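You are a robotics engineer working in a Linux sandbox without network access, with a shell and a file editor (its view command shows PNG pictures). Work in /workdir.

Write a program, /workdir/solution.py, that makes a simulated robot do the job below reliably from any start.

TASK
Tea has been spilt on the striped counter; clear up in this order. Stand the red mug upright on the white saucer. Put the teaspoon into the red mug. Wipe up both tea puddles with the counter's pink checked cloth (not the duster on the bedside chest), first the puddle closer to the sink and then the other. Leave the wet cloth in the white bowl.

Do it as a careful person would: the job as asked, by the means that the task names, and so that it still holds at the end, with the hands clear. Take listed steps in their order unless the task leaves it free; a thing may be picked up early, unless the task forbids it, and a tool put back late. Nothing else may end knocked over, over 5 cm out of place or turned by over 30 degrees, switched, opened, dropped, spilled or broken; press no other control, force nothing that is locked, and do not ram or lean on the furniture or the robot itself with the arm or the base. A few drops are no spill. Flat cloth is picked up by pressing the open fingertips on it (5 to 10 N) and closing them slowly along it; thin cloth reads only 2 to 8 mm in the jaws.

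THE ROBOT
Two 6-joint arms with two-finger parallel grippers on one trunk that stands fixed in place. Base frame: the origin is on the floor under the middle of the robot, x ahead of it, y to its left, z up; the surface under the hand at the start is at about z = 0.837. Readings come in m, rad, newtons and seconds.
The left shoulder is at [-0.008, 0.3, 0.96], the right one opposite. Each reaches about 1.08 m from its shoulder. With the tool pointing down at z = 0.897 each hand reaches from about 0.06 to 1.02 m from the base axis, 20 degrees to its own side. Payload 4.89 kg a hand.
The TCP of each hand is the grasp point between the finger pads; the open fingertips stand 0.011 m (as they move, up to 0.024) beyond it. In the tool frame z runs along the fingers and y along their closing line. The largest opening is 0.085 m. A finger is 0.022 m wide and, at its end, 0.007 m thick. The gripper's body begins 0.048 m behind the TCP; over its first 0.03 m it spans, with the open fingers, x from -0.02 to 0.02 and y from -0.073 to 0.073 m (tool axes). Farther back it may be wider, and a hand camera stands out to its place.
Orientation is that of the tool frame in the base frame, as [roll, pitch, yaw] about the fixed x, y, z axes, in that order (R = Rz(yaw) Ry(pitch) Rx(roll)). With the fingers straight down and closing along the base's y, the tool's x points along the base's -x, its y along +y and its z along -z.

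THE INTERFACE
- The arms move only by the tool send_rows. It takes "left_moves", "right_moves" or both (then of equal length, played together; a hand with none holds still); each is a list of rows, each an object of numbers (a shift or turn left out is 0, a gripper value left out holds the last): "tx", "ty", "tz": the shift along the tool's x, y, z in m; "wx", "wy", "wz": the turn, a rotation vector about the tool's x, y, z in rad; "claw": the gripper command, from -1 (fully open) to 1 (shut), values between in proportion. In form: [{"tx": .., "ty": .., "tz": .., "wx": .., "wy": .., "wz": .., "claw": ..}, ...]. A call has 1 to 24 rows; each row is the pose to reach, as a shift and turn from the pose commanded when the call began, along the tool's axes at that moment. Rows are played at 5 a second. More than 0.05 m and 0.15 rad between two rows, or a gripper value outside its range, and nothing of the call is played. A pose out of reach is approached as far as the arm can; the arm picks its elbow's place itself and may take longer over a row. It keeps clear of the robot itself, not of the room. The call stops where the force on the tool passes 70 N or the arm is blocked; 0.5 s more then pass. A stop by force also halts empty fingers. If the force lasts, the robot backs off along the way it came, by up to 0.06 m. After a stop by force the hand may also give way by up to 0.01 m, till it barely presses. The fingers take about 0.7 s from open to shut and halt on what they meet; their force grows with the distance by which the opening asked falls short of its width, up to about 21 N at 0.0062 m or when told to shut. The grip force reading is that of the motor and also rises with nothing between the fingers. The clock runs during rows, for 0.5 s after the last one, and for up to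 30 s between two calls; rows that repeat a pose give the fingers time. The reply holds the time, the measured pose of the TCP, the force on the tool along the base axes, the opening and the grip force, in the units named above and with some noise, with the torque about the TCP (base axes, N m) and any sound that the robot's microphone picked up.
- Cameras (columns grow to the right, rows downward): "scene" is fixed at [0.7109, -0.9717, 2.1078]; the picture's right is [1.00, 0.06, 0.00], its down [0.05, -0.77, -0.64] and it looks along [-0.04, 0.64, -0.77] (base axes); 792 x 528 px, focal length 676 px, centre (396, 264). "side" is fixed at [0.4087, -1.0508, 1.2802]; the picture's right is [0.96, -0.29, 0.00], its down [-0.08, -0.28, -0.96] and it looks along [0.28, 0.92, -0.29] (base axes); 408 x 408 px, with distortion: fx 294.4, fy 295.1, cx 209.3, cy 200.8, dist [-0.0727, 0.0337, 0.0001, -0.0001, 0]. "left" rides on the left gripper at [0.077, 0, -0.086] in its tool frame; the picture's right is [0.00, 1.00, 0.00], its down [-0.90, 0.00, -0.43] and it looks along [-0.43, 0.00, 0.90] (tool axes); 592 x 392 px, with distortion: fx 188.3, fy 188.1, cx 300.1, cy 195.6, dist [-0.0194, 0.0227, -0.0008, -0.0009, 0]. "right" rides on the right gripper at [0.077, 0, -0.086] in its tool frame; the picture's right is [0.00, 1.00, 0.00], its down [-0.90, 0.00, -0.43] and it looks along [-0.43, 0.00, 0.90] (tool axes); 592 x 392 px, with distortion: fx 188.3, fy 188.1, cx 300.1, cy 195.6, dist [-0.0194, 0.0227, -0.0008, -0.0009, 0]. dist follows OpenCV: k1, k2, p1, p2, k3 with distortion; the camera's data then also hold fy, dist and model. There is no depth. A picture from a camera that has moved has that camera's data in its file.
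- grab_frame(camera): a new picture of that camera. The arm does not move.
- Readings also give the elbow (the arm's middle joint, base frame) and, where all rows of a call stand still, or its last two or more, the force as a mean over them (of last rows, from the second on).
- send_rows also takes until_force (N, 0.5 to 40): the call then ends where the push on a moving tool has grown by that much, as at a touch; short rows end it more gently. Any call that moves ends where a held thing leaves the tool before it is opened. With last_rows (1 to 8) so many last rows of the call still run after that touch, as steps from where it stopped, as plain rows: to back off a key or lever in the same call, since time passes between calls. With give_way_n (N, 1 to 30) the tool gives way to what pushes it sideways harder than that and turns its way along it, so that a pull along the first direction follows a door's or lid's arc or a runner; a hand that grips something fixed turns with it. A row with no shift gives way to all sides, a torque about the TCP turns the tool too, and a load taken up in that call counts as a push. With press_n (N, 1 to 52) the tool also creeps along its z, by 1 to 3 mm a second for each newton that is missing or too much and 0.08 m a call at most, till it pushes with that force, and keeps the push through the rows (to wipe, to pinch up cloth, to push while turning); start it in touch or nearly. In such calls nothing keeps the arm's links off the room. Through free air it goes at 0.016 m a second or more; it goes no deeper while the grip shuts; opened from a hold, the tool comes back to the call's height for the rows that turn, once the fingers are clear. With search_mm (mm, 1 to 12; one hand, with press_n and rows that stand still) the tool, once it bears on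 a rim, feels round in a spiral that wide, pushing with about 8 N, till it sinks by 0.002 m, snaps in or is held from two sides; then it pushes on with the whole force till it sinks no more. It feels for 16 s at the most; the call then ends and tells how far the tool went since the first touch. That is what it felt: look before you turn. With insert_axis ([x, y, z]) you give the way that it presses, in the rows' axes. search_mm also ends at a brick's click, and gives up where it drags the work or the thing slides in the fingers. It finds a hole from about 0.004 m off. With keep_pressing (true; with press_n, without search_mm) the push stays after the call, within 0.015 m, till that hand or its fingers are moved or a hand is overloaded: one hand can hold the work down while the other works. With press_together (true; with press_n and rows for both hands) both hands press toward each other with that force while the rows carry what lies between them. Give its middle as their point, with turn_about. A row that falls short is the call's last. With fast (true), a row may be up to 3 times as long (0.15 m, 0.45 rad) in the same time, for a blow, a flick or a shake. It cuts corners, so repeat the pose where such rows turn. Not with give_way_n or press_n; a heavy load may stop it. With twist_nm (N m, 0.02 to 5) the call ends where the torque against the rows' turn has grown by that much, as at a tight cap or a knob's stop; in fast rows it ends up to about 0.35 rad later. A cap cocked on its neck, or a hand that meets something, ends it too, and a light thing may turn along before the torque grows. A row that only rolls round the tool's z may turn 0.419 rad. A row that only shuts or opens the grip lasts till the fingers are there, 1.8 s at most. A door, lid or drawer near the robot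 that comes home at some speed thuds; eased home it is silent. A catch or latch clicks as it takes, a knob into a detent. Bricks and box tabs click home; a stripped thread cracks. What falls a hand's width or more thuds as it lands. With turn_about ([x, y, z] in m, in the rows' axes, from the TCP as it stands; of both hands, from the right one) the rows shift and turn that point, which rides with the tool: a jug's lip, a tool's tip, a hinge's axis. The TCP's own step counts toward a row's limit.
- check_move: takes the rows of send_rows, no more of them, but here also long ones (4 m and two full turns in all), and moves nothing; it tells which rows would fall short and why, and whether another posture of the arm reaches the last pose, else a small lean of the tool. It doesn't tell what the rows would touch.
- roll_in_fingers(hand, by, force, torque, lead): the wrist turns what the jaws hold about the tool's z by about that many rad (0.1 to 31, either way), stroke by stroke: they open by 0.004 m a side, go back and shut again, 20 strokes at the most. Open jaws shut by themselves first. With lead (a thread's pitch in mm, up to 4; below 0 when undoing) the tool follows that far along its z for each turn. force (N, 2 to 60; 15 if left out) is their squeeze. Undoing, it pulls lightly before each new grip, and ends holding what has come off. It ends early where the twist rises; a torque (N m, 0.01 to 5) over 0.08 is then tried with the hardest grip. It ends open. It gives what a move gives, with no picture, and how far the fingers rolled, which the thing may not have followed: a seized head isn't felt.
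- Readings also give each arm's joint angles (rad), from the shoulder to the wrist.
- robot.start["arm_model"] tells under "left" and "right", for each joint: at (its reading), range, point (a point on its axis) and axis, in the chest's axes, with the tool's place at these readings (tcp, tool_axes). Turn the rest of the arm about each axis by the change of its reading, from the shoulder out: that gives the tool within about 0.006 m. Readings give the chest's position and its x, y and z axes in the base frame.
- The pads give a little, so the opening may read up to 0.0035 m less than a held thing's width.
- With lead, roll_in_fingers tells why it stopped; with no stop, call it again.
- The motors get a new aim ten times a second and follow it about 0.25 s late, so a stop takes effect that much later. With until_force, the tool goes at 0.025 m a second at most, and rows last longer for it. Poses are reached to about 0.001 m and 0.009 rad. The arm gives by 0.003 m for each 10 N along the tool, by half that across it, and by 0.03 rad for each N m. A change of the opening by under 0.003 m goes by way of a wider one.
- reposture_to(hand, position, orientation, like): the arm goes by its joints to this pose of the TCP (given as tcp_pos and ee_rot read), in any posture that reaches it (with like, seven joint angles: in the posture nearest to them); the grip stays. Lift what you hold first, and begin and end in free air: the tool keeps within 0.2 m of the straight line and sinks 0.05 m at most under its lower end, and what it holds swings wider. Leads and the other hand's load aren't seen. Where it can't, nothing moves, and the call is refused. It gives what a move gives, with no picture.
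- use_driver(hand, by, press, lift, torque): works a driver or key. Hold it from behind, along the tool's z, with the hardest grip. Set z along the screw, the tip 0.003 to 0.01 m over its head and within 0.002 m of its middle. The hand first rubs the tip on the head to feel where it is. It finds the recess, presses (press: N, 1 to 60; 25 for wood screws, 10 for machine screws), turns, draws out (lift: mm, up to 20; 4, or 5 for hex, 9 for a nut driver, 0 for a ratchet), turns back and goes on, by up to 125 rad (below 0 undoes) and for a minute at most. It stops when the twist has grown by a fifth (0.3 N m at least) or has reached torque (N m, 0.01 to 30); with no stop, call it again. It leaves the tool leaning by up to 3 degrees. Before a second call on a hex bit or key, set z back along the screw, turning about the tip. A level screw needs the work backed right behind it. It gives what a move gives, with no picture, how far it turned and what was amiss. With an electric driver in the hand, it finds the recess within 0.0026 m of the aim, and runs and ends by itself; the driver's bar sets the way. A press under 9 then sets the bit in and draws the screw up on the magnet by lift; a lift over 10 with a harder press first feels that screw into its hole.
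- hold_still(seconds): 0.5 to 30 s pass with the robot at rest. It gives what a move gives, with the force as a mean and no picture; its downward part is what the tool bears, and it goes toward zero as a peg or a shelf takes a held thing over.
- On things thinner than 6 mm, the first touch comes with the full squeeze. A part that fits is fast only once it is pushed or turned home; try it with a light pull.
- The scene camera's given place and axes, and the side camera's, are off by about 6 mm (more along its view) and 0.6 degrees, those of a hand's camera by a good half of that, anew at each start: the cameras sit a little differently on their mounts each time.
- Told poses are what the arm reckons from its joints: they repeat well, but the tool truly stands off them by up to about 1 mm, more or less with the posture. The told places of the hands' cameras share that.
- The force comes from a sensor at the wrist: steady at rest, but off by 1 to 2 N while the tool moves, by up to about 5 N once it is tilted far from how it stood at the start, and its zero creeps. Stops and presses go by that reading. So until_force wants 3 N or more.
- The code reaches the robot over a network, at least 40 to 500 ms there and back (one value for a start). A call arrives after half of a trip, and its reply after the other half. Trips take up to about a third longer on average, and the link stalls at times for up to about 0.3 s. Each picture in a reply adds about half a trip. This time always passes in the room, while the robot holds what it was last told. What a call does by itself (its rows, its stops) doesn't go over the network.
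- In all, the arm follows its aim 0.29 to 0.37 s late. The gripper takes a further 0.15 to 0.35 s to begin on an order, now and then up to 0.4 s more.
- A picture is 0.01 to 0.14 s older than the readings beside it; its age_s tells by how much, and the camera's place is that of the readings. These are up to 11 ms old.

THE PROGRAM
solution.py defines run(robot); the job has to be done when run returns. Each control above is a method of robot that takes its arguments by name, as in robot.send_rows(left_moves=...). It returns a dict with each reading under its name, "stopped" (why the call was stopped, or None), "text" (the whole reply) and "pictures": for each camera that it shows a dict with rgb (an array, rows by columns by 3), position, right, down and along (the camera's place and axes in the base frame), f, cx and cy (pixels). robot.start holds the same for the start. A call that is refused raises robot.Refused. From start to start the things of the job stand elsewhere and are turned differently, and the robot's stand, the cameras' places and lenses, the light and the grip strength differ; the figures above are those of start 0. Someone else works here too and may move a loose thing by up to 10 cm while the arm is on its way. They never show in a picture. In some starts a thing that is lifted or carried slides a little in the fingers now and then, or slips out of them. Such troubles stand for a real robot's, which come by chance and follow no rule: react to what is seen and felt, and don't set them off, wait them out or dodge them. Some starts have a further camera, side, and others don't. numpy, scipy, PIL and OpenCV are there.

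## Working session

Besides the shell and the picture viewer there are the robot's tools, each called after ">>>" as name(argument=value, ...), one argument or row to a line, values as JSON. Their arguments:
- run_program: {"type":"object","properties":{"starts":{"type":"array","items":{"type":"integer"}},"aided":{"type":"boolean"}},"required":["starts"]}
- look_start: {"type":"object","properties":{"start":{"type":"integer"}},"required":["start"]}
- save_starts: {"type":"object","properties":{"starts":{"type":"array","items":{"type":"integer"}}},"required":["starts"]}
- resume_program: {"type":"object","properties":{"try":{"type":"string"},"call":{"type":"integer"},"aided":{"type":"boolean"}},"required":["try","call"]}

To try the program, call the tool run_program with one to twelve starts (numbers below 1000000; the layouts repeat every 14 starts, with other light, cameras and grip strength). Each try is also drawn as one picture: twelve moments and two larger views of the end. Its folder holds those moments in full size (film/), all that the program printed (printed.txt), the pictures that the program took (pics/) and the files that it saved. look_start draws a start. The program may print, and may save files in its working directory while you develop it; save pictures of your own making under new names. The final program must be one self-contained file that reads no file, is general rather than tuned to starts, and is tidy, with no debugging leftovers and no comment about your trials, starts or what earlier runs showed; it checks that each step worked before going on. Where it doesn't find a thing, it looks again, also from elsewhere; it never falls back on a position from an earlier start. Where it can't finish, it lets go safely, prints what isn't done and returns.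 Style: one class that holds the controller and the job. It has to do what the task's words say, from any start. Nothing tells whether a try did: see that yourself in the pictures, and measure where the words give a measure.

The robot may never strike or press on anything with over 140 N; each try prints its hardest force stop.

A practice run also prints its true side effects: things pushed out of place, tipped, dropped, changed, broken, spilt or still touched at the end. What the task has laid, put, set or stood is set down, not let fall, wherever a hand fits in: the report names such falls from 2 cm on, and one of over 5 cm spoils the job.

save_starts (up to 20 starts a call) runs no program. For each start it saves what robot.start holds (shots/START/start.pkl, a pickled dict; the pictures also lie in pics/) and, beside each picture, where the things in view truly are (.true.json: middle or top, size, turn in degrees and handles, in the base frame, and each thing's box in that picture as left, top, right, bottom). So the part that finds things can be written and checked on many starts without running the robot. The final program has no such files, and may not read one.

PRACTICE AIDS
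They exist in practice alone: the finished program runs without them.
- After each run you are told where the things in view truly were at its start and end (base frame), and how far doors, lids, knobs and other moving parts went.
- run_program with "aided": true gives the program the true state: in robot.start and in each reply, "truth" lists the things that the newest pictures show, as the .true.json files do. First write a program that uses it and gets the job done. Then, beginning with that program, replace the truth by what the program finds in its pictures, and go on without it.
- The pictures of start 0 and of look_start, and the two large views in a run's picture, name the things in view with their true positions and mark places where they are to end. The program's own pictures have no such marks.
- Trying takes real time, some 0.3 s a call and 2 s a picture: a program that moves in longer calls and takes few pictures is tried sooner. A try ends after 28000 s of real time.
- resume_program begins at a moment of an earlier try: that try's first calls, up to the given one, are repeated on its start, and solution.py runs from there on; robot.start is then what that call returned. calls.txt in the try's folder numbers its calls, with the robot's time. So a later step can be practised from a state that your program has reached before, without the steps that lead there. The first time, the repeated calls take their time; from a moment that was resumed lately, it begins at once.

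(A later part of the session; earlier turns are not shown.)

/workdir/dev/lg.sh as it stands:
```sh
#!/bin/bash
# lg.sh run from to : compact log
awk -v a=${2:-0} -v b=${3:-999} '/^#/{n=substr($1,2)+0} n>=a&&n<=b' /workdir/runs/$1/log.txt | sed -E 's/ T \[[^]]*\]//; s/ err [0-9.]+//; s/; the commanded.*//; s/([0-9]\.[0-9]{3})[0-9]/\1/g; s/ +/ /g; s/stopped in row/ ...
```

>>> run_program(
  starts=[112,16,4,15,103,111,26,17,20,21,22],
  aided=true,
)

```text
start 112: the program ran to its end; ended at 126 s after 99 calls; force stops 0; side effects: none; picture: runs/021_start112/film.png
truly, at the start (base frame, m): mug middle [0.958, -0.401, 0.884], turned 109.0 degrees; saucer middle [0.513, -0.337, 0.847], turned 176.0 degrees; teaspoon middle [0.408, -0.045, 0.844], turned -129.0 degrees; checked cloth middle [0.612, 0.313, 0.847], its own corners [[0.541, 0.263, 0.848], [0.537, 0.345, 0.842], [0.537, 0.347, 0.855], [0.534, 0.28, 0.852]], 19% lying open; cereal bowl middle [0.41, 0.36, 0.871], turned 35.0 degrees; cleaner spray head middle [0.442, -0.616, 0.953], turned -20.0 degrees; cleaner spray trigger middle [0.42, -0.608, 1.014], turned to -0.0 degrees (shut 0.0, open 22.0); sink plug middle [0.455, -0.512, 0.851], turned -90.0 degrees; sponge middle [0.34, -0.512, 0.853]
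truly, at the end (base frame, m): mug middle [0.505, -0.324, 0.891], turned 114.0 degrees; saucer middle [0.513, -0.337, 0.847], turned 176.0 degrees; teaspoon middle [0.408, -0.045, 0.844], turned -129.0 degrees; checked cloth middle [0.612, 0.313, 0.847], its own corners [[0.541, 0.263, 0.848], [0.537, 0.345, 0.842], [0.537, 0.347, 0.855], [0.534, 0.28, 0.852]], 19% lying open; cereal bowl middle [0.41, 0.36, 0.871], turned 35.0 degrees; cleaner spray head middle [0.442, -0.616, 0.953], turned -20.0 degrees; cleaner spray trigger middle [0.42, -0.608, 1.014], turned to -0.0 degrees (shut 0.0, open 22.0); nozzle cap middle [0.465, -0.722, 1.031], turned -110.0 degrees; cleaner spray bottle middle [0.46, -0.622, 0.921], turned -20.0 degrees; washing-up liquid middle [0.465, -0.722, 0.935], turned -110.0 degrees; mug middle [0.338, -0.615, 0.884], turned 70.0 degrees; tumbler middle [0.34, -0.729, 0.883], turned -90.0 degrees; sink plug middle [0.455, -0.512, 0.851], turned -90.0 degrees; sponge middle [0.34, -0.512, 0.853]
truly, parts that move: cleaner spray trigger turns from 0 (shut) to 22 (open) degrees: -0 at the start, -0 to -0 on the way, -0 at the end; tap nozzle turns from 0 (shut) to 28 (open) degrees: -0 at the start, -0 to -0 on the way, -0 at the end; tap hose turns from 0 (shut) to 22 (open) degrees: -0 at the start, -0 to -0 on the way, -0 at the end; top counter drawer slides from 0 (shut) to 380 (open) mm: 0 at the start, 0 to 0 on the way, 0 at the end
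Trying None
Trying to stand the mug on the saucer: the mug is no longer under the hand
All done.

start 16: the program ran to its end; ended at 96 s after 65 calls; force stops 0; side effects: none; picture: runs/021_start16/film.png
truly, at the start (base frame, m): mug middle [0.818, -0.064, 0.884], turned -91.0 degrees; saucer middle [0.442, -0.17, 0.847], turned -176.0 degrees; teaspoon middle [0.515, 0.246, 0.844], turned 65.0 degrees; checked cloth middle [0.662, 0.413, 0.847], its own corners [[0.591, 0.363, 0.848], [0.587, 0.445, 0.842], [0.587, 0.447, 0.855], [0.584, 0.38, 0.852]], 19% lying open; cereal bowl middle [0.481, 0.43, 0.871], turned -165.0 degrees; cleaner spray trigger middle [0.47, -0.518, 1.014], turned to -0.0 degrees (shut 0.0, open 22.0); cleaner spray head middle [0.492, -0.526, 0.953], turned -20.0 degrees; tap nozzle middle [0.941, 0.518, 1.048], turned to -0.0 degrees (shut 0.0, open 28.0)
truly, at the end (base frame, m): mug middle [0.438, -0.186, 0.891], turned -92.0 degrees; saucer middle [0.442, -0.17, 0.847], turned -176.0 degrees; teaspoon middle [0.515, 0.246, 0.844], turned 65.0 degrees; checked cloth middle [0.662, 0.413, 0.847], its own corners [[0.591, 0.363, 0.848], [0.587, 0.445, 0.842], [0.587, 0.447, 0.855], [0.584, 0.38, 0.852]], 19% lying open; cereal bowl middle [0.481, 0.43, 0.871], turned -165.0 degrees; nozzle cap middle [0.515, -0.632, 1.031], turned -110.0 degrees; cleaner spray head middle [0.492, -0.526, 0.953], turned -20.0 degrees; cleaner spray trigger middle [0.47, -0.518, 1.014], turned to -0.0 degrees (shut 0.0, open 22.0); washing-up liquid middle [0.515, -0.632, 0.935], turned -110.0 degrees; cleaner spray bottle middle [0.51, -0.532, 0.921], turned -20.0 degrees; tumbler middle [0.39, -0.639, 0.883],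 turned -90.0 degrees; mug middle [0.388, -0.524, 0.884], turned 70.0 degrees; sponge middle [0.39, -0.422, 0.853]
truly, parts that move: cleaner spray trigger turns from 0 (shut) to 22 (open) degrees: -0 at the start, -0 to -0 on the way, -0 at the end; tap nozzle turns from 0 (shut) to 28 (open) degrees: -0 at the start, -0 to -0 on the way, -0 at the end; top counter drawer slides from 0 (shut) to 380 (open) mm: 0 at the start, 0 to 0 on the way, 0 at the end
Trying None
All done.

start 4: the program ran to its end; ended at 89 s after 73 calls; force stops 0; side effects: none; picture: runs/021_start4/film.png
truly, at the start (base frame, m): mug middle [0.982, -0.269, 0.884], turned 77.0 degrees; saucer middle [0.452, -0.204, 0.847], turned -10.0 degrees; teaspoon middle [0.339, 0.049, 0.844], turned 149.0 degrees; checked cloth middle [0.612, 0.313, 0.847], its own corners [[0.541, 0.263, 0.848], [0.537, 0.345, 0.842], [0.537, 0.347, 0.855], [0.534, 0.28, 0.852]], 19% lying open; cereal bowl middle [0.346, 0.319, 0.871], turned -154.0 degrees; cleaner spray head middle [0.442, -0.593, 0.953], turned -20.0 degrees; cleaner spray trigger middle [0.42, -0.585, 1.014], turned to -0.0 degrees (shut 0.0, open 22.0); sink plug middle [0.455, -0.489, 0.851], turned -90.0 degrees; cleaner spray bottle middle [0.46, -0.599, 0.921], turned -20.0 degrees; sponge middle [0.34, -0.489, 0.853]; nozzle cap middle [0.465, -0.699, 1.031], turned -110.0 degrees
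truly, at the end (base frame, m): mug middle [0.459, -0.189, 0.891], turned 71.0 degrees; saucer middle [0.452, -0.204, 0.847], turned -10.0 degrees; teaspoon middle [0.339, 0.049, 0.844], turned 149.0 degrees; checked cloth middle [0.612, 0.313, 0.847], its own corners [[0.541, 0.263, 0.848], [0.537, 0.345, 0.842], [0.537, 0.347, 0.855], [0.534, 0.28, 0.852]], 19% lying open; cereal bowl middle [0.346, 0.319, 0.871], turned -154.0 degrees; cleaner spray head middle [0.442, -0.593, 0.953], turned -20.0 degrees; nozzle cap middle [0.465, -0.699, 1.031], turned -110.0 degrees; cleaner spray trigger middle [0.42, -0.585, 1.014], turned to -0.0 degrees (shut 0.0, open 22.0); washing-up liquid middle [0.465, -0.699, 0.935], turned -110.0 degrees; cleaner spray bottle middle [0.46, -0.599, 0.921], turned -20.0 degrees; mug middle [0.338, -0.592, 0.884], turned 70.0 degrees; tumbler middle [0.34, -0.706, 0.883], turned -90.0 degrees; sink plug middle [0.455, -0.489, 0.851], turned -90.0 degrees; sponge middle [0.34, -0.489, 0.853]
truly, parts that move: cleaner spray trigger turns from 0 (shut) to 22 (open) degrees: -0 at the start, -0 to -0 on the way, -0 at the end; tap nozzle turns from 0 (shut) to 28 (open) degrees: -0 at the start, -0 to -0 on the way, -0 at the end; tap hose turns from 0 (shut) to 22 (open) degrees: -0 at the start, -0 to -0 on the way, -0 at the end; top counter drawer slides from 0 (shut) to 380 (open) mm: 0 at the start, 0 to 0 on the way, 0 at the end
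Trying None
All done.

start 15: the program ran to its end; ended at 124 s after 65 calls; force stops 0; side effects: none; picture: runs/021_start15/film.png
truly, at the start (base frame, m): mug middle [0.888, -0.375, 0.884], turned -30.0 degrees; saucer middle [0.386, -0.202, 0.847], turned -175.0 degrees; teaspoon middle [0.436, 0.106, 0.844], turned -162.0 degrees; checked cloth middle [0.662, 0.363, 0.847], its own corners [[0.591, 0.313, 0.848], [0.587, 0.395, 0.842], [0.587, 0.397, 0.855], [0.584, 0.33, 0.852]], 19% lying open; cereal bowl middle [0.409, 0.402, 0.871], turned 105.0 degrees; cleaner spray head middle [0.492, -0.569, 0.953], turned -20.0 degrees; cleaner spray trigger middle [0.47, -0.561, 1.014], turned to -0.0 degrees (shut 0.0, open 22.0); sink plug middle [0.505, -0.465, 0.851], turned -90.0 degrees; sponge middle [0.39, -0.465, 0.853]
truly, at the end (base frame, m): mug middle [0.394, -0.217, 0.891], turned -35.0 degrees; saucer middle [0.386, -0.202, 0.847], turned -175.0 degrees; teaspoon middle [0.436, 0.106, 0.844], turned -162.0 degrees; checked cloth middle [0.662, 0.363, 0.847], its own corners [[0.591, 0.313, 0.848], [0.587, 0.395, 0.842], [0.587, 0.397, 0.855], [0.584, 0.33, 0.852]], 19% lying open; cereal bowl middle [0.409, 0.402, 0.871], turned 105.0 degrees; cleaner spray head middle [0.492, -0.569, 0.953], turned -20.0 degrees; nozzle cap middle [0.515, -0.675, 1.031], turned -110.0 degrees; cleaner spray trigger middle [0.47, -0.561, 1.014], turned to -0.0 degrees (shut 0.0, open 22.0); washing-up liquid middle [0.515, -0.675, 0.935], turned -110.0 degrees; cleaner spray bottle middle [0.51, -0.575, 0.921], turned -20.0 degrees; mug middle [0.388, -0.567, 0.884], turned 70.0 degrees; tumbler middle [0.39, -0.682, 0.883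], turned -90.0 degrees; sponge middle [0.39, -0.465, 0.853]; sink plug middle [0.505, -0.465, 0.851], turned -90.0 degrees
truly, parts that move: cleaner spray trigger turns from 0 (shut) to 22 (open) degrees: -0 at the start, -0 to -0 on the way, -0 at the end; tap nozzle turns from 0 (shut) to 28 (open) degrees: -0 at the start, -0 to -0 on the way, -0 at the end; top counter drawer slides from 0 (shut) to 380 (open) mm: 0 at the start, 0 to 0 on the way, 0 at the end
Trying ('out', 0.033)
Trying to stand the mug on the saucer: injected slip
All done.

start 103: the program ran to its end; ended at 85 s after 47 calls; force stops 0; side effects: mug was let fall 3 cm into its place; picture: runs/021_start103/film.png
truly, at the start (base frame, m): mug middle [0.865, -0.213, 0.884], turned -11.0 degrees; saucer middle [0.484, -0.306, 0.847], turned 136.0 degrees; teaspoon middle [0.516, -0.035, 0.844], turned 80.0 degrees; checked cloth middle [0.662, 0.313, 0.847], its own corners [[0.591, 0.263, 0.848], [0.587, 0.345, 0.842], [0.587, 0.347, 0.855], [0.584, 0.28, 0.852]], 19% lying open; cereal bowl middle [0.449, 0.356, 0.871], turned 17.0 degrees; cleaner spray head middle [0.492, -0.633, 0.953], turned -20.0 degrees; cleaner spray trigger middle [0.47, -0.625, 1.014], turned to -0.0 degrees (shut 0.0, open 22.0); sink plug middle [0.505, -0.529, 0.851], turned -90.0 degrees; sponge middle [0.39, -0.529, 0.853]
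truly, at the end (base frame, m): mug middle [0.507, -0.31, 0.891], turned -13.0 degrees; saucer middle [0.484, -0.306, 0.847], turned 136.0 degrees; teaspoon middle [0.516, -0.035, 0.844], turned 80.0 degrees; checked cloth middle [0.662, 0.313, 0.847], its own corners [[0.591, 0.263, 0.848], [0.587, 0.345, 0.842], [0.587, 0.347, 0.855], [0.584, 0.28, 0.852]], 19% lying open; cereal bowl middle [0.449, 0.356, 0.871], turned 17.0 degrees; cleaner spray head middle [0.492, -0.633, 0.953], turned -20.0 degrees; cleaner spray trigger middle [0.47, -0.625, 1.014], turned to -0.0 degrees (shut 0.0, open 22.0); nozzle cap middle [0.515, -0.739, 1.031], turned -110.0 degrees; cleaner spray bottle middle [0.51, -0.639, 0.921], turned -20.0 degrees; washing-up liquid middle [0.515, -0.739, 0.935], turned -110.0 degrees; mug middle [0.388, -0.632, 0.884], turned 70.0 degrees; tumbler middle [0.39, -0.746, 0.883], turned -90.0 degrees; sponge middle [0.39, -0.529, 0.853]; sink plug middle [0.505, -0.529, 0.851], turned -90.0 degrees
truly, parts that move: cleaner spray trigger turns from 0 (shut) to 22 (open) degrees: -0 at the start, -0 to -0 on the way, -0 at the end; tap nozzle turns from 0 (shut) to 28 (open) degrees: -0 at the start, -0 to -0 on the way, -0 at the end; top counter drawer slides from 0 (shut) to 380 (open) mm: 0 at the start, 0 to 0 on the way, 0 at the end
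Trying ('out', 0.025)
Trying to stand the mug on the saucer: injected slip
All done.

start 111: the program ran to its end; ended at 104 s after 64 calls; force stops 0; side effects: none; picture: runs/021_start111/film.png
truly, at the start (base frame, m): mug middle [0.689, -0.283, 0.884], turned -105.0 degrees; saucer middle [0.489, -0.235, 0.847], turned 155.0 degrees; teaspoon middle [0.464, -0.022, 0.844], turned 0.0 degrees; checked cloth middle [0.662, 0.413, 0.847], its own corners [[0.591, 0.363, 0.848], [0.587, 0.445, 0.842], [0.587, 0.447, 0.855], [0.584, 0.38, 0.852]], 19% lying open; cereal bowl middle [0.447, 0.384, 0.871], turned 65.0 degrees; cleaner spray trigger middle [0.494, -0.57, 1.014], turned to -0.0 degrees (shut 0.0, open 22.0); cleaner spray head middle [0.516, -0.578, 0.953], turned -20.0 degrees; sink plug middle [0.529, -0.475, 0.851], turned -90.0 degrees
truly, at the end (base frame, m): mug middle [0.48, -0.248, 0.891], turned -106.0 degrees; saucer middle [0.489, -0.234, 0.847], turned 153.0 degrees; teaspoon middle [0.464, -0.022, 0.844], turned 0.0 degrees; checked cloth middle [0.662, 0.413, 0.847], its own corners [[0.591, 0.363, 0.848], [0.587, 0.445, 0.842], [0.587, 0.447, 0.855], [0.584, 0.38, 0.852]], 19% lying open; cereal bowl middle [0.447, 0.384, 0.871], turned 65.0 degrees; cleaner spray head middle [0.516, -0.578, 0.953], turned -20.0 degrees; nozzle cap middle [0.539, -0.685, 1.031], turned -110.0 degrees; cleaner spray trigger middle [0.494, -0.57, 1.014], turned to -0.0 degrees (shut 0.0, open 22.0); washing-up liquid middle [0.539, -0.685, 0.935], turned -110.0 degrees; cleaner spray bottle middle [0.534, -0.585, 0.921], turned -20.0 degrees; mug middle [0.412, -0.578, 0.884], turned 70.0 degrees; tumbler middle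 [0.414, -0.692, 0.883], turned -90.0 degrees; sponge middle [0.414, -0.475, 0.853]; sink plug middle [0.529, -0.475, 0.851], turned -90.0 degrees
truly, parts that move: cleaner spray trigger turns from 0 (shut) to 22 (open) degrees: -0 at the start, -0 to -0 on the way, -0 at the end; tap nozzle turns from 0 (shut) to 28 (open) degrees: -0 at the start, -0 to -0 on the way, -0 at the end
Trying ('out', 0.045)
Trying to stand the mug on the saucer: injected slip
All done.

start 26: the program ran to its end; ended at 165 s after 97 calls; force stops 0; side effects: none; picture: runs/021_start26/film.png
truly, at the start (base frame, m): mug middle [0.759, -0.341, 0.884], turned -58.0 degrees; saucer middle [0.457, -0.233, 0.847], turned 167.0 degrees; teaspoon middle [0.523, 0.09, 0.844], turned 67.0 degrees; checked cloth middle [0.712, 0.413, 0.847], its own corners [[0.641, 0.363, 0.848], [0.637, 0.445, 0.842], [0.637, 0.447, 0.855], [0.634, 0.38, 0.852]], 19% lying open; cereal bowl middle [0.52, 0.403, 0.871], turned -46.0 degrees; cleaner spray trigger middle [0.52, -0.53, 1.014], turned to -0.0 degrees (shut 0.0, open 22.0); cleaner spray head middle [0.542, -0.538, 0.953], turned -20.0 degrees; sponge middle [0.44, -0.434, 0.853]; sink plug middle [0.555, -0.434, 0.851], turned -90.0 degrees; cleaner spray bottle middle [0.56, -0.544, 0.921], turned -20.0 degrees
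truly, at the end (base frame, m): mug middle [0.457, -0.246, 0.891], turned -62.0 degrees; saucer middle [0.455, -0.234, 0.847], turned 169.0 degrees; teaspoon middle [0.523, 0.09, 0.844], turned 67.0 degrees; checked cloth middle [0.712, 0.413, 0.847], its own corners [[0.641, 0.363, 0.848], [0.637, 0.445, 0.842], [0.637, 0.447, 0.855], [0.634, 0.38, 0.852]], 19% lying open; cereal bowl middle [0.52, 0.403, 0.871], turned -46.0 degrees; nozzle cap middle [0.565, -0.644, 1.031], turned -110.0 degrees; cleaner spray head middle [0.542, -0.538, 0.953], turned -20.0 degrees; cleaner spray trigger middle [0.52, -0.53, 1.014], turned to -0.0 degrees (shut 0.0, open 22.0); washing-up liquid middle [0.565, -0.644, 0.935], turned -110.0 degrees; cleaner spray bottle middle [0.56, -0.544, 0.921], turned -20.0 degrees; mug middle [0.438, -0.537, 0.884], turned 70.0 degrees; tumbler middle [0.44, -0.651, 0.883], turned -90.0 degrees; sponge middle [0.44, -0.434, 0.853]
truly, parts that move: cleaner spray trigger turns from 0 (shut) to 22 (open) degrees: -0 at the start, -0 to -0 on the way, -0 at the end; top counter drawer slides from 0 (shut) to 380 (open) mm: 0 at the start, 0 to 0 on the way, 0 at the end
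Trying ('out', 0.07)
Trying to stand the mug on the saucer: the mug is no longer under the hand
Trying to stand the mug on the saucer: injected slip
All done.

start 17: the program ran to its end; ended at 69 s after 43 calls; force stops 0; side effects: none; picture: runs/021_start17/film.png
truly, at the start (base frame, m): mug middle [1.028, -0.17, 0.884], turned 171.0 degrees; saucer middle [0.453, -0.128, 0.847], turned 138.0 degrees; teaspoon middle [0.45, 0.139, 0.844], turned -9.0 degrees; checked cloth middle [0.712, 0.413, 0.847], its own corners [[0.641, 0.363, 0.848], [0.637, 0.445, 0.842], [0.637, 0.447, 0.855], [0.634, 0.38, 0.852]], 19% lying open; cereal bowl middle [0.482, 0.453, 0.871], turned -131.0 degrees; cleaner spray trigger middle [0.52, -0.528, 1.014], turned to -0.0 degrees (shut 0.0, open 22.0); cleaner spray head middle [0.542, -0.536, 0.953], turned -20.0 degrees; nozzle cap middle [0.565, -0.643, 1.031], turned -110.0 degrees; mug middle [0.438, -0.536, 0.884], turned 70.0 degrees; washing-up liquid middle [0.565, -0.643, 0.935], turned -110.0 degrees; cleaner spray bottle middle [0.56, -0.543, 0.921], turned -20.0 degrees; tumbler middle [0.44, -0.65, 0.883], turned -90.0 degrees; sponge middle [0.44, -0.433, 0.853]; sink plug middle [0.555, -0.433, 0.851], turned -90.0 degrees
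truly, at the end (base frame, m): mug middle [1.092, -0.139, 0.884], turned 168.0 degrees; saucer middle [0.453, -0.128, 0.847], turned 138.0 degrees; teaspoon middle [0.45, 0.139, 0.844], turned -9.0 degrees; checked cloth middle [0.712, 0.413, 0.847], its own corners [[0.641, 0.363, 0.848], [0.637, 0.445, 0.842], [0.637, 0.447, 0.855], [0.634, 0.38, 0.852]], 19% lying open; cereal bowl middle [0.482, 0.453, 0.871], turned -131.0 degrees; nozzle cap middle [0.565, -0.643, 1.031], turned -110.0 degrees; cleaner spray head middle [0.542, -0.536, 0.953], turned -20.0 degrees; cleaner spray trigger middle [0.52, -0.528, 1.014], turned to -0.0 degrees (shut 0.0, open 22.0); washing-up liquid middle [0.565, -0.643, 0.935], turned -110.0 degrees; cleaner spray bottle middle [0.56, -0.543, 0.921], turned -20.0 degrees; mug middle [0.438, -0.536, 0.884], turned 70.0 degrees; tumbler middle [0.44, -0.65, 0.883], turned -90.0 degrees; sponge middle [0.44, -0.433, 0.853]
truly, parts that move: cleaner spray trigger turns from 0 (shut) to 22 (open) degrees: -0 at the start, -0 to -0 on the way, -0 at the end; top counter drawer slides from 0 (shut) to 380 (open) mm: 0 at the start, 0 to 0 on the way, 0 at the end
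Trying ('out', 0.095)
Trying to stand the mug on the saucer: the mug is out of reach
Trying to stand the mug on the saucer: the mug is out of reach
Trying to stand the mug on the saucer: the mug is out of reach
Trying to stand the mug on the saucer: the mug is out of reach
Trying to stand the mug on the saucer: the mug is out of reach
Trying to stand the mug on the saucer: the mug is out of reach
Trying to stand the mug on the saucer: the mug is out of reach
Trying to stand the mug on the saucer: the mug is out of reach
Not done: stand the mug on the saucer; put the spoon into the mug; wipe the puddle nearer the sink; wipe the other puddle; leave the cloth in the bowl; see the mug still on the saucer

start 20: the program ran to its end; ended at 130 s after 81 calls; force stops 0; side effects: none; picture: runs/021_start20/film.png
truly, at the start (base frame, m): mug middle [0.838, -0.072, 0.884], turned 52.0 degrees; saucer middle [0.472, -0.368, 0.847], turned -164.0 degrees; teaspoon middle [0.533, -0.094, 0.844], turned 74.0 degrees; checked cloth middle [0.662, 0.313, 0.847], its own corners [[0.591, 0.263, 0.848], [0.587, 0.345, 0.842], [0.587, 0.347, 0.855], [0.584, 0.28, 0.852]], 19% lying open; cereal bowl middle [0.423, 0.374, 0.871], turned -43.0 degrees; cleaner spray trigger middle [0.47, -0.624, 1.014], turned to -0.0 degrees (shut 0.0, open 22.0); cleaner spray head middle [0.492, -0.632, 0.953], turned -20.0 degrees; sink plug middle [0.505, -0.528, 0.851], turned -90.0 degrees; sponge middle [0.39, -0.528, 0.853]
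truly, at the end (base frame, m): mug middle [0.456, -0.37, 0.891], turned 59.0 degrees; saucer middle [0.439, -0.383, 0.847], turned -171.0 degrees; teaspoon middle [0.533, -0.094, 0.844], turned 74.0 degrees; checked cloth middle [0.662, 0.313, 0.847], its own corners [[0.591, 0.263, 0.848], [0.587, 0.345, 0.842], [0.587, 0.347, 0.855], [0.584, 0.28, 0.852]], 19% lying open; cereal bowl middle [0.423, 0.374, 0.871], turned -43.0 degrees; cleaner spray head middle [0.492, -0.632, 0.953], turned -20.0 degrees; cleaner spray trigger middle [0.47, -0.624, 1.014], turned to -0.0 degrees (shut 0.0, open 22.0); nozzle cap middle [0.515, -0.738, 1.031], turned -110.0 degrees; cleaner spray bottle middle [0.51, -0.638, 0.921], turned -20.0 degrees; washing-up liquid middle [0.515, -0.738, 0.935], turned -110.0 degrees; mug middle [0.388, -0.631, 0.884], turned 70.0 degrees; tumbler middle [0.39, -0.745, 0.883], turned -90.0 degrees; sponge middle [0.39, -0.528, 0.853]; sink plug middle [0.505, -0.528, 0.851], turned -90.0 degrees
truly, parts that move: cleaner spray trigger turns from 0 (shut) to 22 (open) degrees: -0 at the start, -0 to -0 on the way, -0 at the end; tap nozzle turns from 0 (shut) to 28 (open) degrees: -0 at the start, -0 to -0 on the way, -0 at the end; top counter drawer slides from 0 (shut) to 380 (open) mm: 0 at the start, 0 to 0 on the way, 0 at the end
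Trying ('alarm', 0.08)
Trying to stand the mug on the saucer: the mug has slid in the fingers
Trying to stand the mug on the saucer: the mug has slid in the fingers
All done.

start 21: the program ran to its end; ended at 100 s after 68 calls; force stops 0; side effects: none; picture: runs/021_start21/film.png
truly, at the start (base frame, m): mug middle [0.939, -0.411, 0.884], turned -155.0 degrees; saucer middle [0.577, -0.296, 0.847], turned -142.0 degrees; teaspoon middle [0.441, 0.057, 0.844], turned -156.0 degrees; checked cloth middle [0.662, 0.363, 0.847], its own corners [[0.591, 0.313, 0.848], [0.587, 0.395, 0.842], [0.587, 0.397, 0.855], [0.584, 0.33, 0.852]], 19% lying open; cereal bowl middle [0.38, 0.259, 0.871], turned 98.0 degrees; cleaner spray head middle [0.492, -0.58, 0.953], turned -20.0 degrees; cleaner spray trigger middle [0.47, -0.572, 1.014], turned to -0.0 degrees (shut 0.0, open 22.0); nozzle cap middle [0.515, -0.686, 1.031], turned -110.0 degrees; washing-up liquid middle [0.515, -0.686, 0.935], turned -110.0 degrees; mug middle [0.388, -0.579, 0.884], turned 70.0 degrees; cleaner spray bottle middle [0.51, -0.586, 0.921], turned -20.0 degrees; tumbler middle [0.39, -0.693, 0.883], turned -90.0 degrees; sponge middle [0.39, -0.476, 0.853]; sink plug middle [0.505, -0.476, 0.851], turned -90.0 degrees
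truly, at the end (base frame, m): mug middle [0.565, -0.302, 0.891], turned -146.0 degrees; saucer middle [0.577, -0.296, 0.847], turned -142.0 degrees; teaspoon middle [0.441, 0.057, 0.844], turned -156.0 degrees; checked cloth middle [0.662, 0.363, 0.847], its own corners [[0.591, 0.313, 0.848], [0.587, 0.395, 0.842], [0.587, 0.397, 0.855], [0.584, 0.33, 0.852]], 19% lying open; cereal bowl middle [0.38, 0.259, 0.871], turned 98.0 degrees; cleaner spray head middle [0.492, -0.58, 0.953], turned -20.0 degrees; nozzle cap middle [0.515, -0.686, 1.031], turned -110.0 degrees; cleaner spray trigger middle [0.47, -0.572, 1.014], turned to -0.0 degrees (shut 0.0, open 22.0); washing-up liquid middle [0.515, -0.686, 0.935], turned -110.0 degrees; cleaner spray bottle middle [0.51, -0.586, 0.921], turned -20.0 degrees; mug middle [0.388, -0.579, 0.884], turned 70.0 degrees; tumbler middle [0.39, -0.693, 0.883], turned -90.0 degrees; sponge middle [0.39, -0.476, 0.853]; sink plug middle [0.505, -0.476, 0.851], turned -90.0 degrees
truly, parts that move: cleaner spray trigger turns from 0 (shut) to 22 (open) degrees: -0 at the start, -0 to -0 on the way, -0 at the end; tap nozzle turns from 0 (shut) to 28 (open) degrees: -0 at the start, -0 to -0 on the way, -0 at the end; top counter drawer slides from 0 (shut) to 380 (open) mm: 0 at the start, 0 to 0 on the way, 0 at the end
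Trying ('alarm', 0.125)
Trying to stand the mug on the saucer: the mug has slid in the fingers
All done.

start 22: the program ran to its end; ended at 101 s after 67 calls; force stops 0; side effects: none; picture: runs/021_start22/film.png
truly, at the start (base frame, m): mug middle [0.963, -0.126, 0.884], turned -30.0 degrees; saucer middle [0.459, -0.297, 0.847], turned -151.0 degrees; teaspoon middle [0.389, 0.054, 0.844], turned -123.0 degrees; checked cloth middle [0.662, 0.413, 0.847], its own corners [[0.591, 0.363, 0.848], [0.587, 0.445, 0.842], [0.587, 0.447, 0.855], [0.584, 0.38, 0.852]], 19% lying open; cereal bowl middle [0.476, 0.44, 0.871], turned 62.0 degrees; cleaner spray trigger middle [0.493, -0.571, 1.014], turned to -0.0 degrees (shut 0.0, open 22.0); cleaner spray head middle [0.515, -0.579, 0.953], turned -20.0 degrees; sink plug middle [0.528, -0.475, 0.851], turned -90.0 degrees; sponge middle [0.413, -0.475, 0.853]; cleaner spray bottle middle [0.533, -0.585, 0.921], turned -20.0 degrees
truly, at the end (base frame, m): mug middle [0.466, -0.299, 0.891], turned 10.0 degrees; saucer middle [0.455, -0.299, 0.847], turned -150.0 degrees; teaspoon middle [0.389, 0.054, 0.844], turned -123.0 degrees; checked cloth middle [0.662, 0.413, 0.847], its own corners [[0.591, 0.363, 0.848], [0.587, 0.445, 0.842], [0.587, 0.447, 0.855], [0.584, 0.38, 0.852]], 19% lying open; cereal bowl middle [0.476, 0.44, 0.871], turned 62.0 degrees; cleaner spray head middle [0.515, -0.579, 0.953], turned -20.0 degrees; nozzle cap middle [0.538, -0.685, 1.031], turned -110.0 degrees; cleaner spray trigger middle [0.493, -0.571, 1.014], turned to -0.0 degrees (shut 0.0, open 22.0); washing-up liquid middle [0.538, -0.685, 0.935], turned -110.0 degrees; cleaner spray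 bottle middle [0.533, -0.585, 0.921], turned -20.0 degrees; mug middle [0.41, -0.578, 0.884], turned 70.0 degrees; tumbler middle [0.413, -0.692, 0.883], turned -90.0 degrees; sponge middle [0.413, -0.475, 0.853]; sink plug middle [0.528, -0.475, 0.851], turned -90.0 degrees
truly, parts that move: cleaner spray trigger turns from 0 (shut) to 22 (open) degrees: -0 at the start, -0 to -0 on the way, -0 at the end; tap nozzle turns from 0 (shut) to 28 (open) degrees: -0 at the start, -0 to -0 on the way, -0 at the end; top counter drawer slides from 0 (shut) to 380 (open) mm: 0 at the start, 0 to 0 on the way, 0 at the end
Trying ('out', 0.058)
Trying to stand the mug on the saucer: injected slip
All done.
```

```bash
cd /workdir; W=150 dev/lg.sh 021_start17 21 31; echo; W=160 dev/lg.sh 021_start20 30 81 | grep -v "TRUE checked\|TRUE cereal\|TRUE teasp"
```

```text
#21 31.4 r travel<survey<look_over [ 0.450 0.08 1.06 1.802 -0.099 ] F [0.2, 0.0, 0.7] o 0.085 0.2 
#22 look right
 find saucer [ 0.453 -0.129] ERR [ 0.6 -1.6]
 find mug [ 1.046 -0.175 -0.767 0. ] ERR [ 0.8 -3. ] 145 deg
 find spoon [0.450 0.138 6.136] ERR [ 0.5 -1. ] 1 deg
 find bowl [0.482 0.451] ERR [ 0.1 -1.3]
 find cloth (array([0.709, 0.412]), 2009) ERR [-2.3 -0.8]
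 find sink [[0.735 0.285]
 [1.04 0.685]] 
 find puddles [(array([ 0.723, -0.079]), 615), (array([0.725, 0.118]), 571)] 
#23 43.4 r travel<view<locate [ 0.449 -0.129 1.032 0.003 0.054 ] F [0.1, 0.4, 0.3] o 0.085 0.0 
#24 look right
 find saucer [ 0.452 -0.127] ERR [-0.3 0.4]
#25 47.2 r travel<view<locate [ 0.969 -0.178 1.034 -0.006 0.544 ] F [0.3, 0.1, 1.5] o 0.085 0.1 
#26 look right
 find mug [ 1.046 -0.171 3.002 0. ] ERR [1. 0.9] 1 deg
#27 49.4 r travel<take_mug<mug_onto_saucer [ 1.041 -0.209 0.988 -0.000 0.703 ] F [0.6, -0.3, 1.8] o 0.039 0.1 
#28 look right
 TRUE mug [1.092, -0.139, 0.884] 168.0 0
 find mug [ 1.107 -0.141 2.932 0. ] ERR [-1.7 1.2] 0 deg
Trying to stand the mug on the saucer: the mug is out of reach
#29 51.9 r travel<view<locate [ 1.004 -0.141 1.017 0.002 0.749 ] F [0.9, -0.6, 1.3] o 0.085 0.0 
#30 look right
 find mug [ 1.111 -0.141 0. 0. ] ERR [1.4 1.2] -168 deg
Trying to stand the mug on the saucer: the mug is out of reach
#31 54.0 r travel<view<locate [ 1.006 -0.142 1.017 0.002 0.749 ] F [1.1, -0.2, 1.2] o 0.085 0.1 

#30 55.5 r touch<take_mug<mug_onto_saucer [ 0.828 -0.123 0.926 0.000 0.004 ] F [-0.2, -0.6, 0.2] o 0.039 0.1 {'until_force': 4} 
#31 57.3 r take<take_mug<mug_onto_saucer [ 0.828 -0.123 0.926 0.003 0.002 ] F [-1.7, -0.2, 1.1] o 0.006 24.4 
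#32 look right
 TRUE mug [0.841, -0.075, 0.885] 49.0 0
#33 59.1 r mug_onto_saucer [ 0.828 -0.123 0.965 0.000 0.002 ] F [-0.2, -0.4, -3.9] o 0.006 24.0 
#34 63.7 r carry<<lambda><carry_over [ 0.535 -0.356 0.967 0.000 0.003 ] F [1.3, 0.7, -2.8] o 0.006 25.0 
#35 64.7 r carry_mug<carry<<lambda> [ 0.535 -0.355 0.967 0.000 0.002 ] F [1.0, 0.7, -3.1] o 0.006 25.1 
#36 look right
 TRUE mug [0.551, -0.32, 0.89] 52.0 17
 TRUE saucer [0.439, -0.382, 0.847] -172.0 0
#37 67.5 r carry_mug<carry<<lambda> [ 0.471 -0.406 0.983 0.000 0.002 ] F [0.6, 0.1, -3.3] o 0.006 25.3 
#38 69.2 r touch<carry_mug<carry [ 0.472 -0.407 0.969 0.001 0. ] F [0.2, -0.6, -1.8] o 0.006 24.4 {'until_force': 3} row 3 (right hand): touch
#39 71.6 r release<carry_mug<carry [ 0.472 -0.406 0.969 -0.000 0.001 ] F [-0.1, -0.5, -0.1] o 0.039 0.2 
#40 73.2 r release<carry_mug<carry [ 0.472 -0.407 1.039 0.000 0.004 ] F [0.1, 0.0, -0.1] o 0.039 0.0 
Trying to stand the mug on the saucer: the mug has slid in the fingers
#41 75.8 r travel<view<locate [ 0.430 -0.325 1.041 -0.802 0.452 ] F [0.9, -1.7, 0.7] o 0.085 0.0 
#42 look right
 TRUE mug [0.48, -0.367, 0.899] 54.0 12
 find mug [ 0.455 -0.382 0.628 0.009 ] ERR [-13.9 -0.4] -18 deg
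#43 79.4 r travel<take_mug<mug_onto_saucer [ 0.455 -0.419 0.994 0.001 0.002 ] F [0.8, 0.0, 0.0] o 0.040 0.1 
#44 80.3 r take_mug<mug_onto_saucer [ 0.455 -0.419 0.975 0.001 -0.005 ] F [0.1, 0.0, 0.1] o 0.040 0.1 
#45 82.7 r touch<take_mug<mug_onto_saucer [ 0.456 -0.420 0.935 0.001 -0.005 ] F [-0.1, 0.1, -0.1] o 0.040 0.2 {'until_force': 4} 
#46 84.3 r take<take_mug<mug_onto_saucer [ 0.456 -0.420 0.936 0.000 -0. ] F [0.3, 0.5, 2.9] o 0.006 25.0 
#47 look right
 TRUE mug [0.47, -0.368, 0.898] 65.0 12
#48 86.1 r mug_onto_saucer [ 0.455 -0.42 0.974 -0.000 -0. ] F [-0.1, 0.1, -3.5] o 0.006 24.6 
#49 87.3 r carry_mug<carry<<lambda> [ 0.456 -0.419 0.975 0.001 -0. ] F [-0.1, 0.0, -3.3] o 0.006 24.8 
#50 look right
 TRUE mug [0.465, -0.379, 0.9] 57.0 13
 SHIFT 0.936
#51 89.1 r carry_mug<carry<<lambda> [ 0.472 -0.407 0.983 -0.007 -0. ] F [-0.2, -0.3, -2.8] o 0.006 25.0 
#52 91.0 r touch<carry_mug<carry [ 0.473 -0.408 0.968 -0.007 -0.002 ] F [-0.2, 0.0, -1.7] o 0.006 24.5 {'until_force': 3} row 4 (right hand): touch
#53 93.3 r release<carry_mug<carry [ 0.472 -0.407 0.967 -0.007 -0.002 ] F [0.5, 0.0, -0.1] o 0.039 0.1 
#54 94.9 r release<carry_mug<carry [ 0.472 -0.407 1.037 -0.007 -0. ] F [0.2, 0.4, -0.9] o 0.039 0.0 
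Trying to stand the mug on the saucer: the mug has slid in the fingers
#55 97.5 r travel<view<locate [ 0.430 -0.326 1.042 -0.796 0.454 ] F [0.9, -1.6, 0.6] o 0.084 0.1 
#56 look right
 TRUE mug [0.47, -0.365, 0.896] 65.0 9
 find mug [ 0.453 -0.381 0.907 0.009 ] ERR [-9.2 0.1] -13 deg
#57 101.0 r travel<take_mug<mug_onto_saucer [ 0.453 -0.419 0.994 -0.001 0. ] F [0.1, 0.0, -0.3] o 0.039 0.1 
#58 102.0 r take_mug<mug_onto_saucer [ 0.453 -0.418 0.974 -0.001 0. ] F [0.1, 0.3, -0.1] o 0.039 0.1 
#59 104.4 r touch<take_mug<mug_onto_saucer [ 0.453 -0.418 0.935 -0.001 0. ] F [-0.2, -0.2, 0.0] o 0.039 0.1 {'until_force': 4} 
#60 106.2 r take<take_mug<mug_onto_saucer [ 0.453 -0.418 0.935 0.006 -0. ] F [0.5, 0.0, 0.4] o 0.006 25.3 
#61 look right
 TRUE mug [0.464, -0.366, 0.895] 69.0 8
#62 108.2 r mug_onto_saucer [ 0.452 -0.418 0.974 0.006 -0.003 ] F [-0.2, -0.2, -3.4] o 0.006 25.4 
#63 109.2 r carry_mug<carry<<lambda> [ 0.452 -0.419 0.974 0.006 -0.003 ] F [-0.1, -0.1, -3.9] o 0.006 25.1 
#64 look right
 TRUE mug [0.464, -0.367, 0.934] 69.0 8
 SHIFT 0.000
#65 110.6 r carry_mug<carry<<lambda> [ 0.473 -0.405 0.968 -0.001 -0.002 ] F [-0.4, -0.2, -3.4] o 0.006 25.1 
#66 look right
 TRUE mug [0.485, -0.354, 0.928] 69.0 8
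 SHIFT 0.000
#67 look right
 find saucer [ 0.439 -0.382] ERR [0.4 0.1]
#68 112.3 r carry_mug<carry<<lambda> [ 0.473 -0.406 0.968 -0.001 -0.003 ] F [0.1, 0.2, -3.3] o 0.006 24.2 
#69 look right
 SHIFT 0.000
#70 113.7 r carry_mug<carry<<lambda> [ 0.440 -0.421 0.967 -0.001 -0.003 ] F [0.7, -0.1, -3.7] o 0.006 24.7 
#71 look right
 TRUE mug [0.451, -0.368, 0.927] 69.0 8
 SHIFT 0.000
#72 look right
 find saucer [ 0.439 -0.382] ERR [0.6 0.3]
#73 115.4 r carry_over<mug_onto_saucer [ 0.439 -0.419 0.967 -0.001 -0.003 ] F [0.2, -0.2, -3.0] o 0.006 25.2 
#74 117.8 r touch<mug_onto_saucer [ 0.439 -0.42 0.935 -0.001 -0.005 ] F [0.4, 0.5, -2.6] o 0.006 25.0 {'until_force': 3} row 5 (right hand): touch
#75 120.1 r release<mug_onto_saucer [ 0.438 -0.419 0.935 -0.001 -0.003 ] F [-0.1, 0.2, -0.4] o 0.039 0.1 
#76 121.7 r release<mug_onto_saucer [ 0.438 -0.419 1.005 -0.001 -0.003 ] F [-0.3, 0.2, -1.2] o 0.039 0.1 
#77 124.7 r travel<view<mug_is_on [ 0.406 -0.331 1.042 -0.994 0.452 ] F [0.7, -1.9, 0.9] o 0.085 0.0 
#78 look right
 TRUE mug [0.456, -0.37, 0.891] 59.0 0
 find saucer [ 0.439 -0.383] ERR [ 0.5 -0.6]
 find mug [ 0.446 -0.384 0.977 0.009 ] ERR [-0.7 1.4] -3 deg
#79 126.3 r travel<view<mug_is_on [ 0.406 -0.332 1.041 -1.004 0.45 ] F [0.5, -1.3, 0.4] o 0.085 0.0 
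#80 look right
 find saucer [ 0.439 -0.384] ERR [ 0.4 -1.1]
 find mug [ 0.446 -0.384 0.977 0.009 ] ERR [-0.7 1.1] -3 deg
#81 129.8 r rest<withdraw [ 0.449 -0.621 1.249 -0.001 0.002 ] F [-0.3, -0.2, -0.6] o 0.085 0.0 
All done.
```

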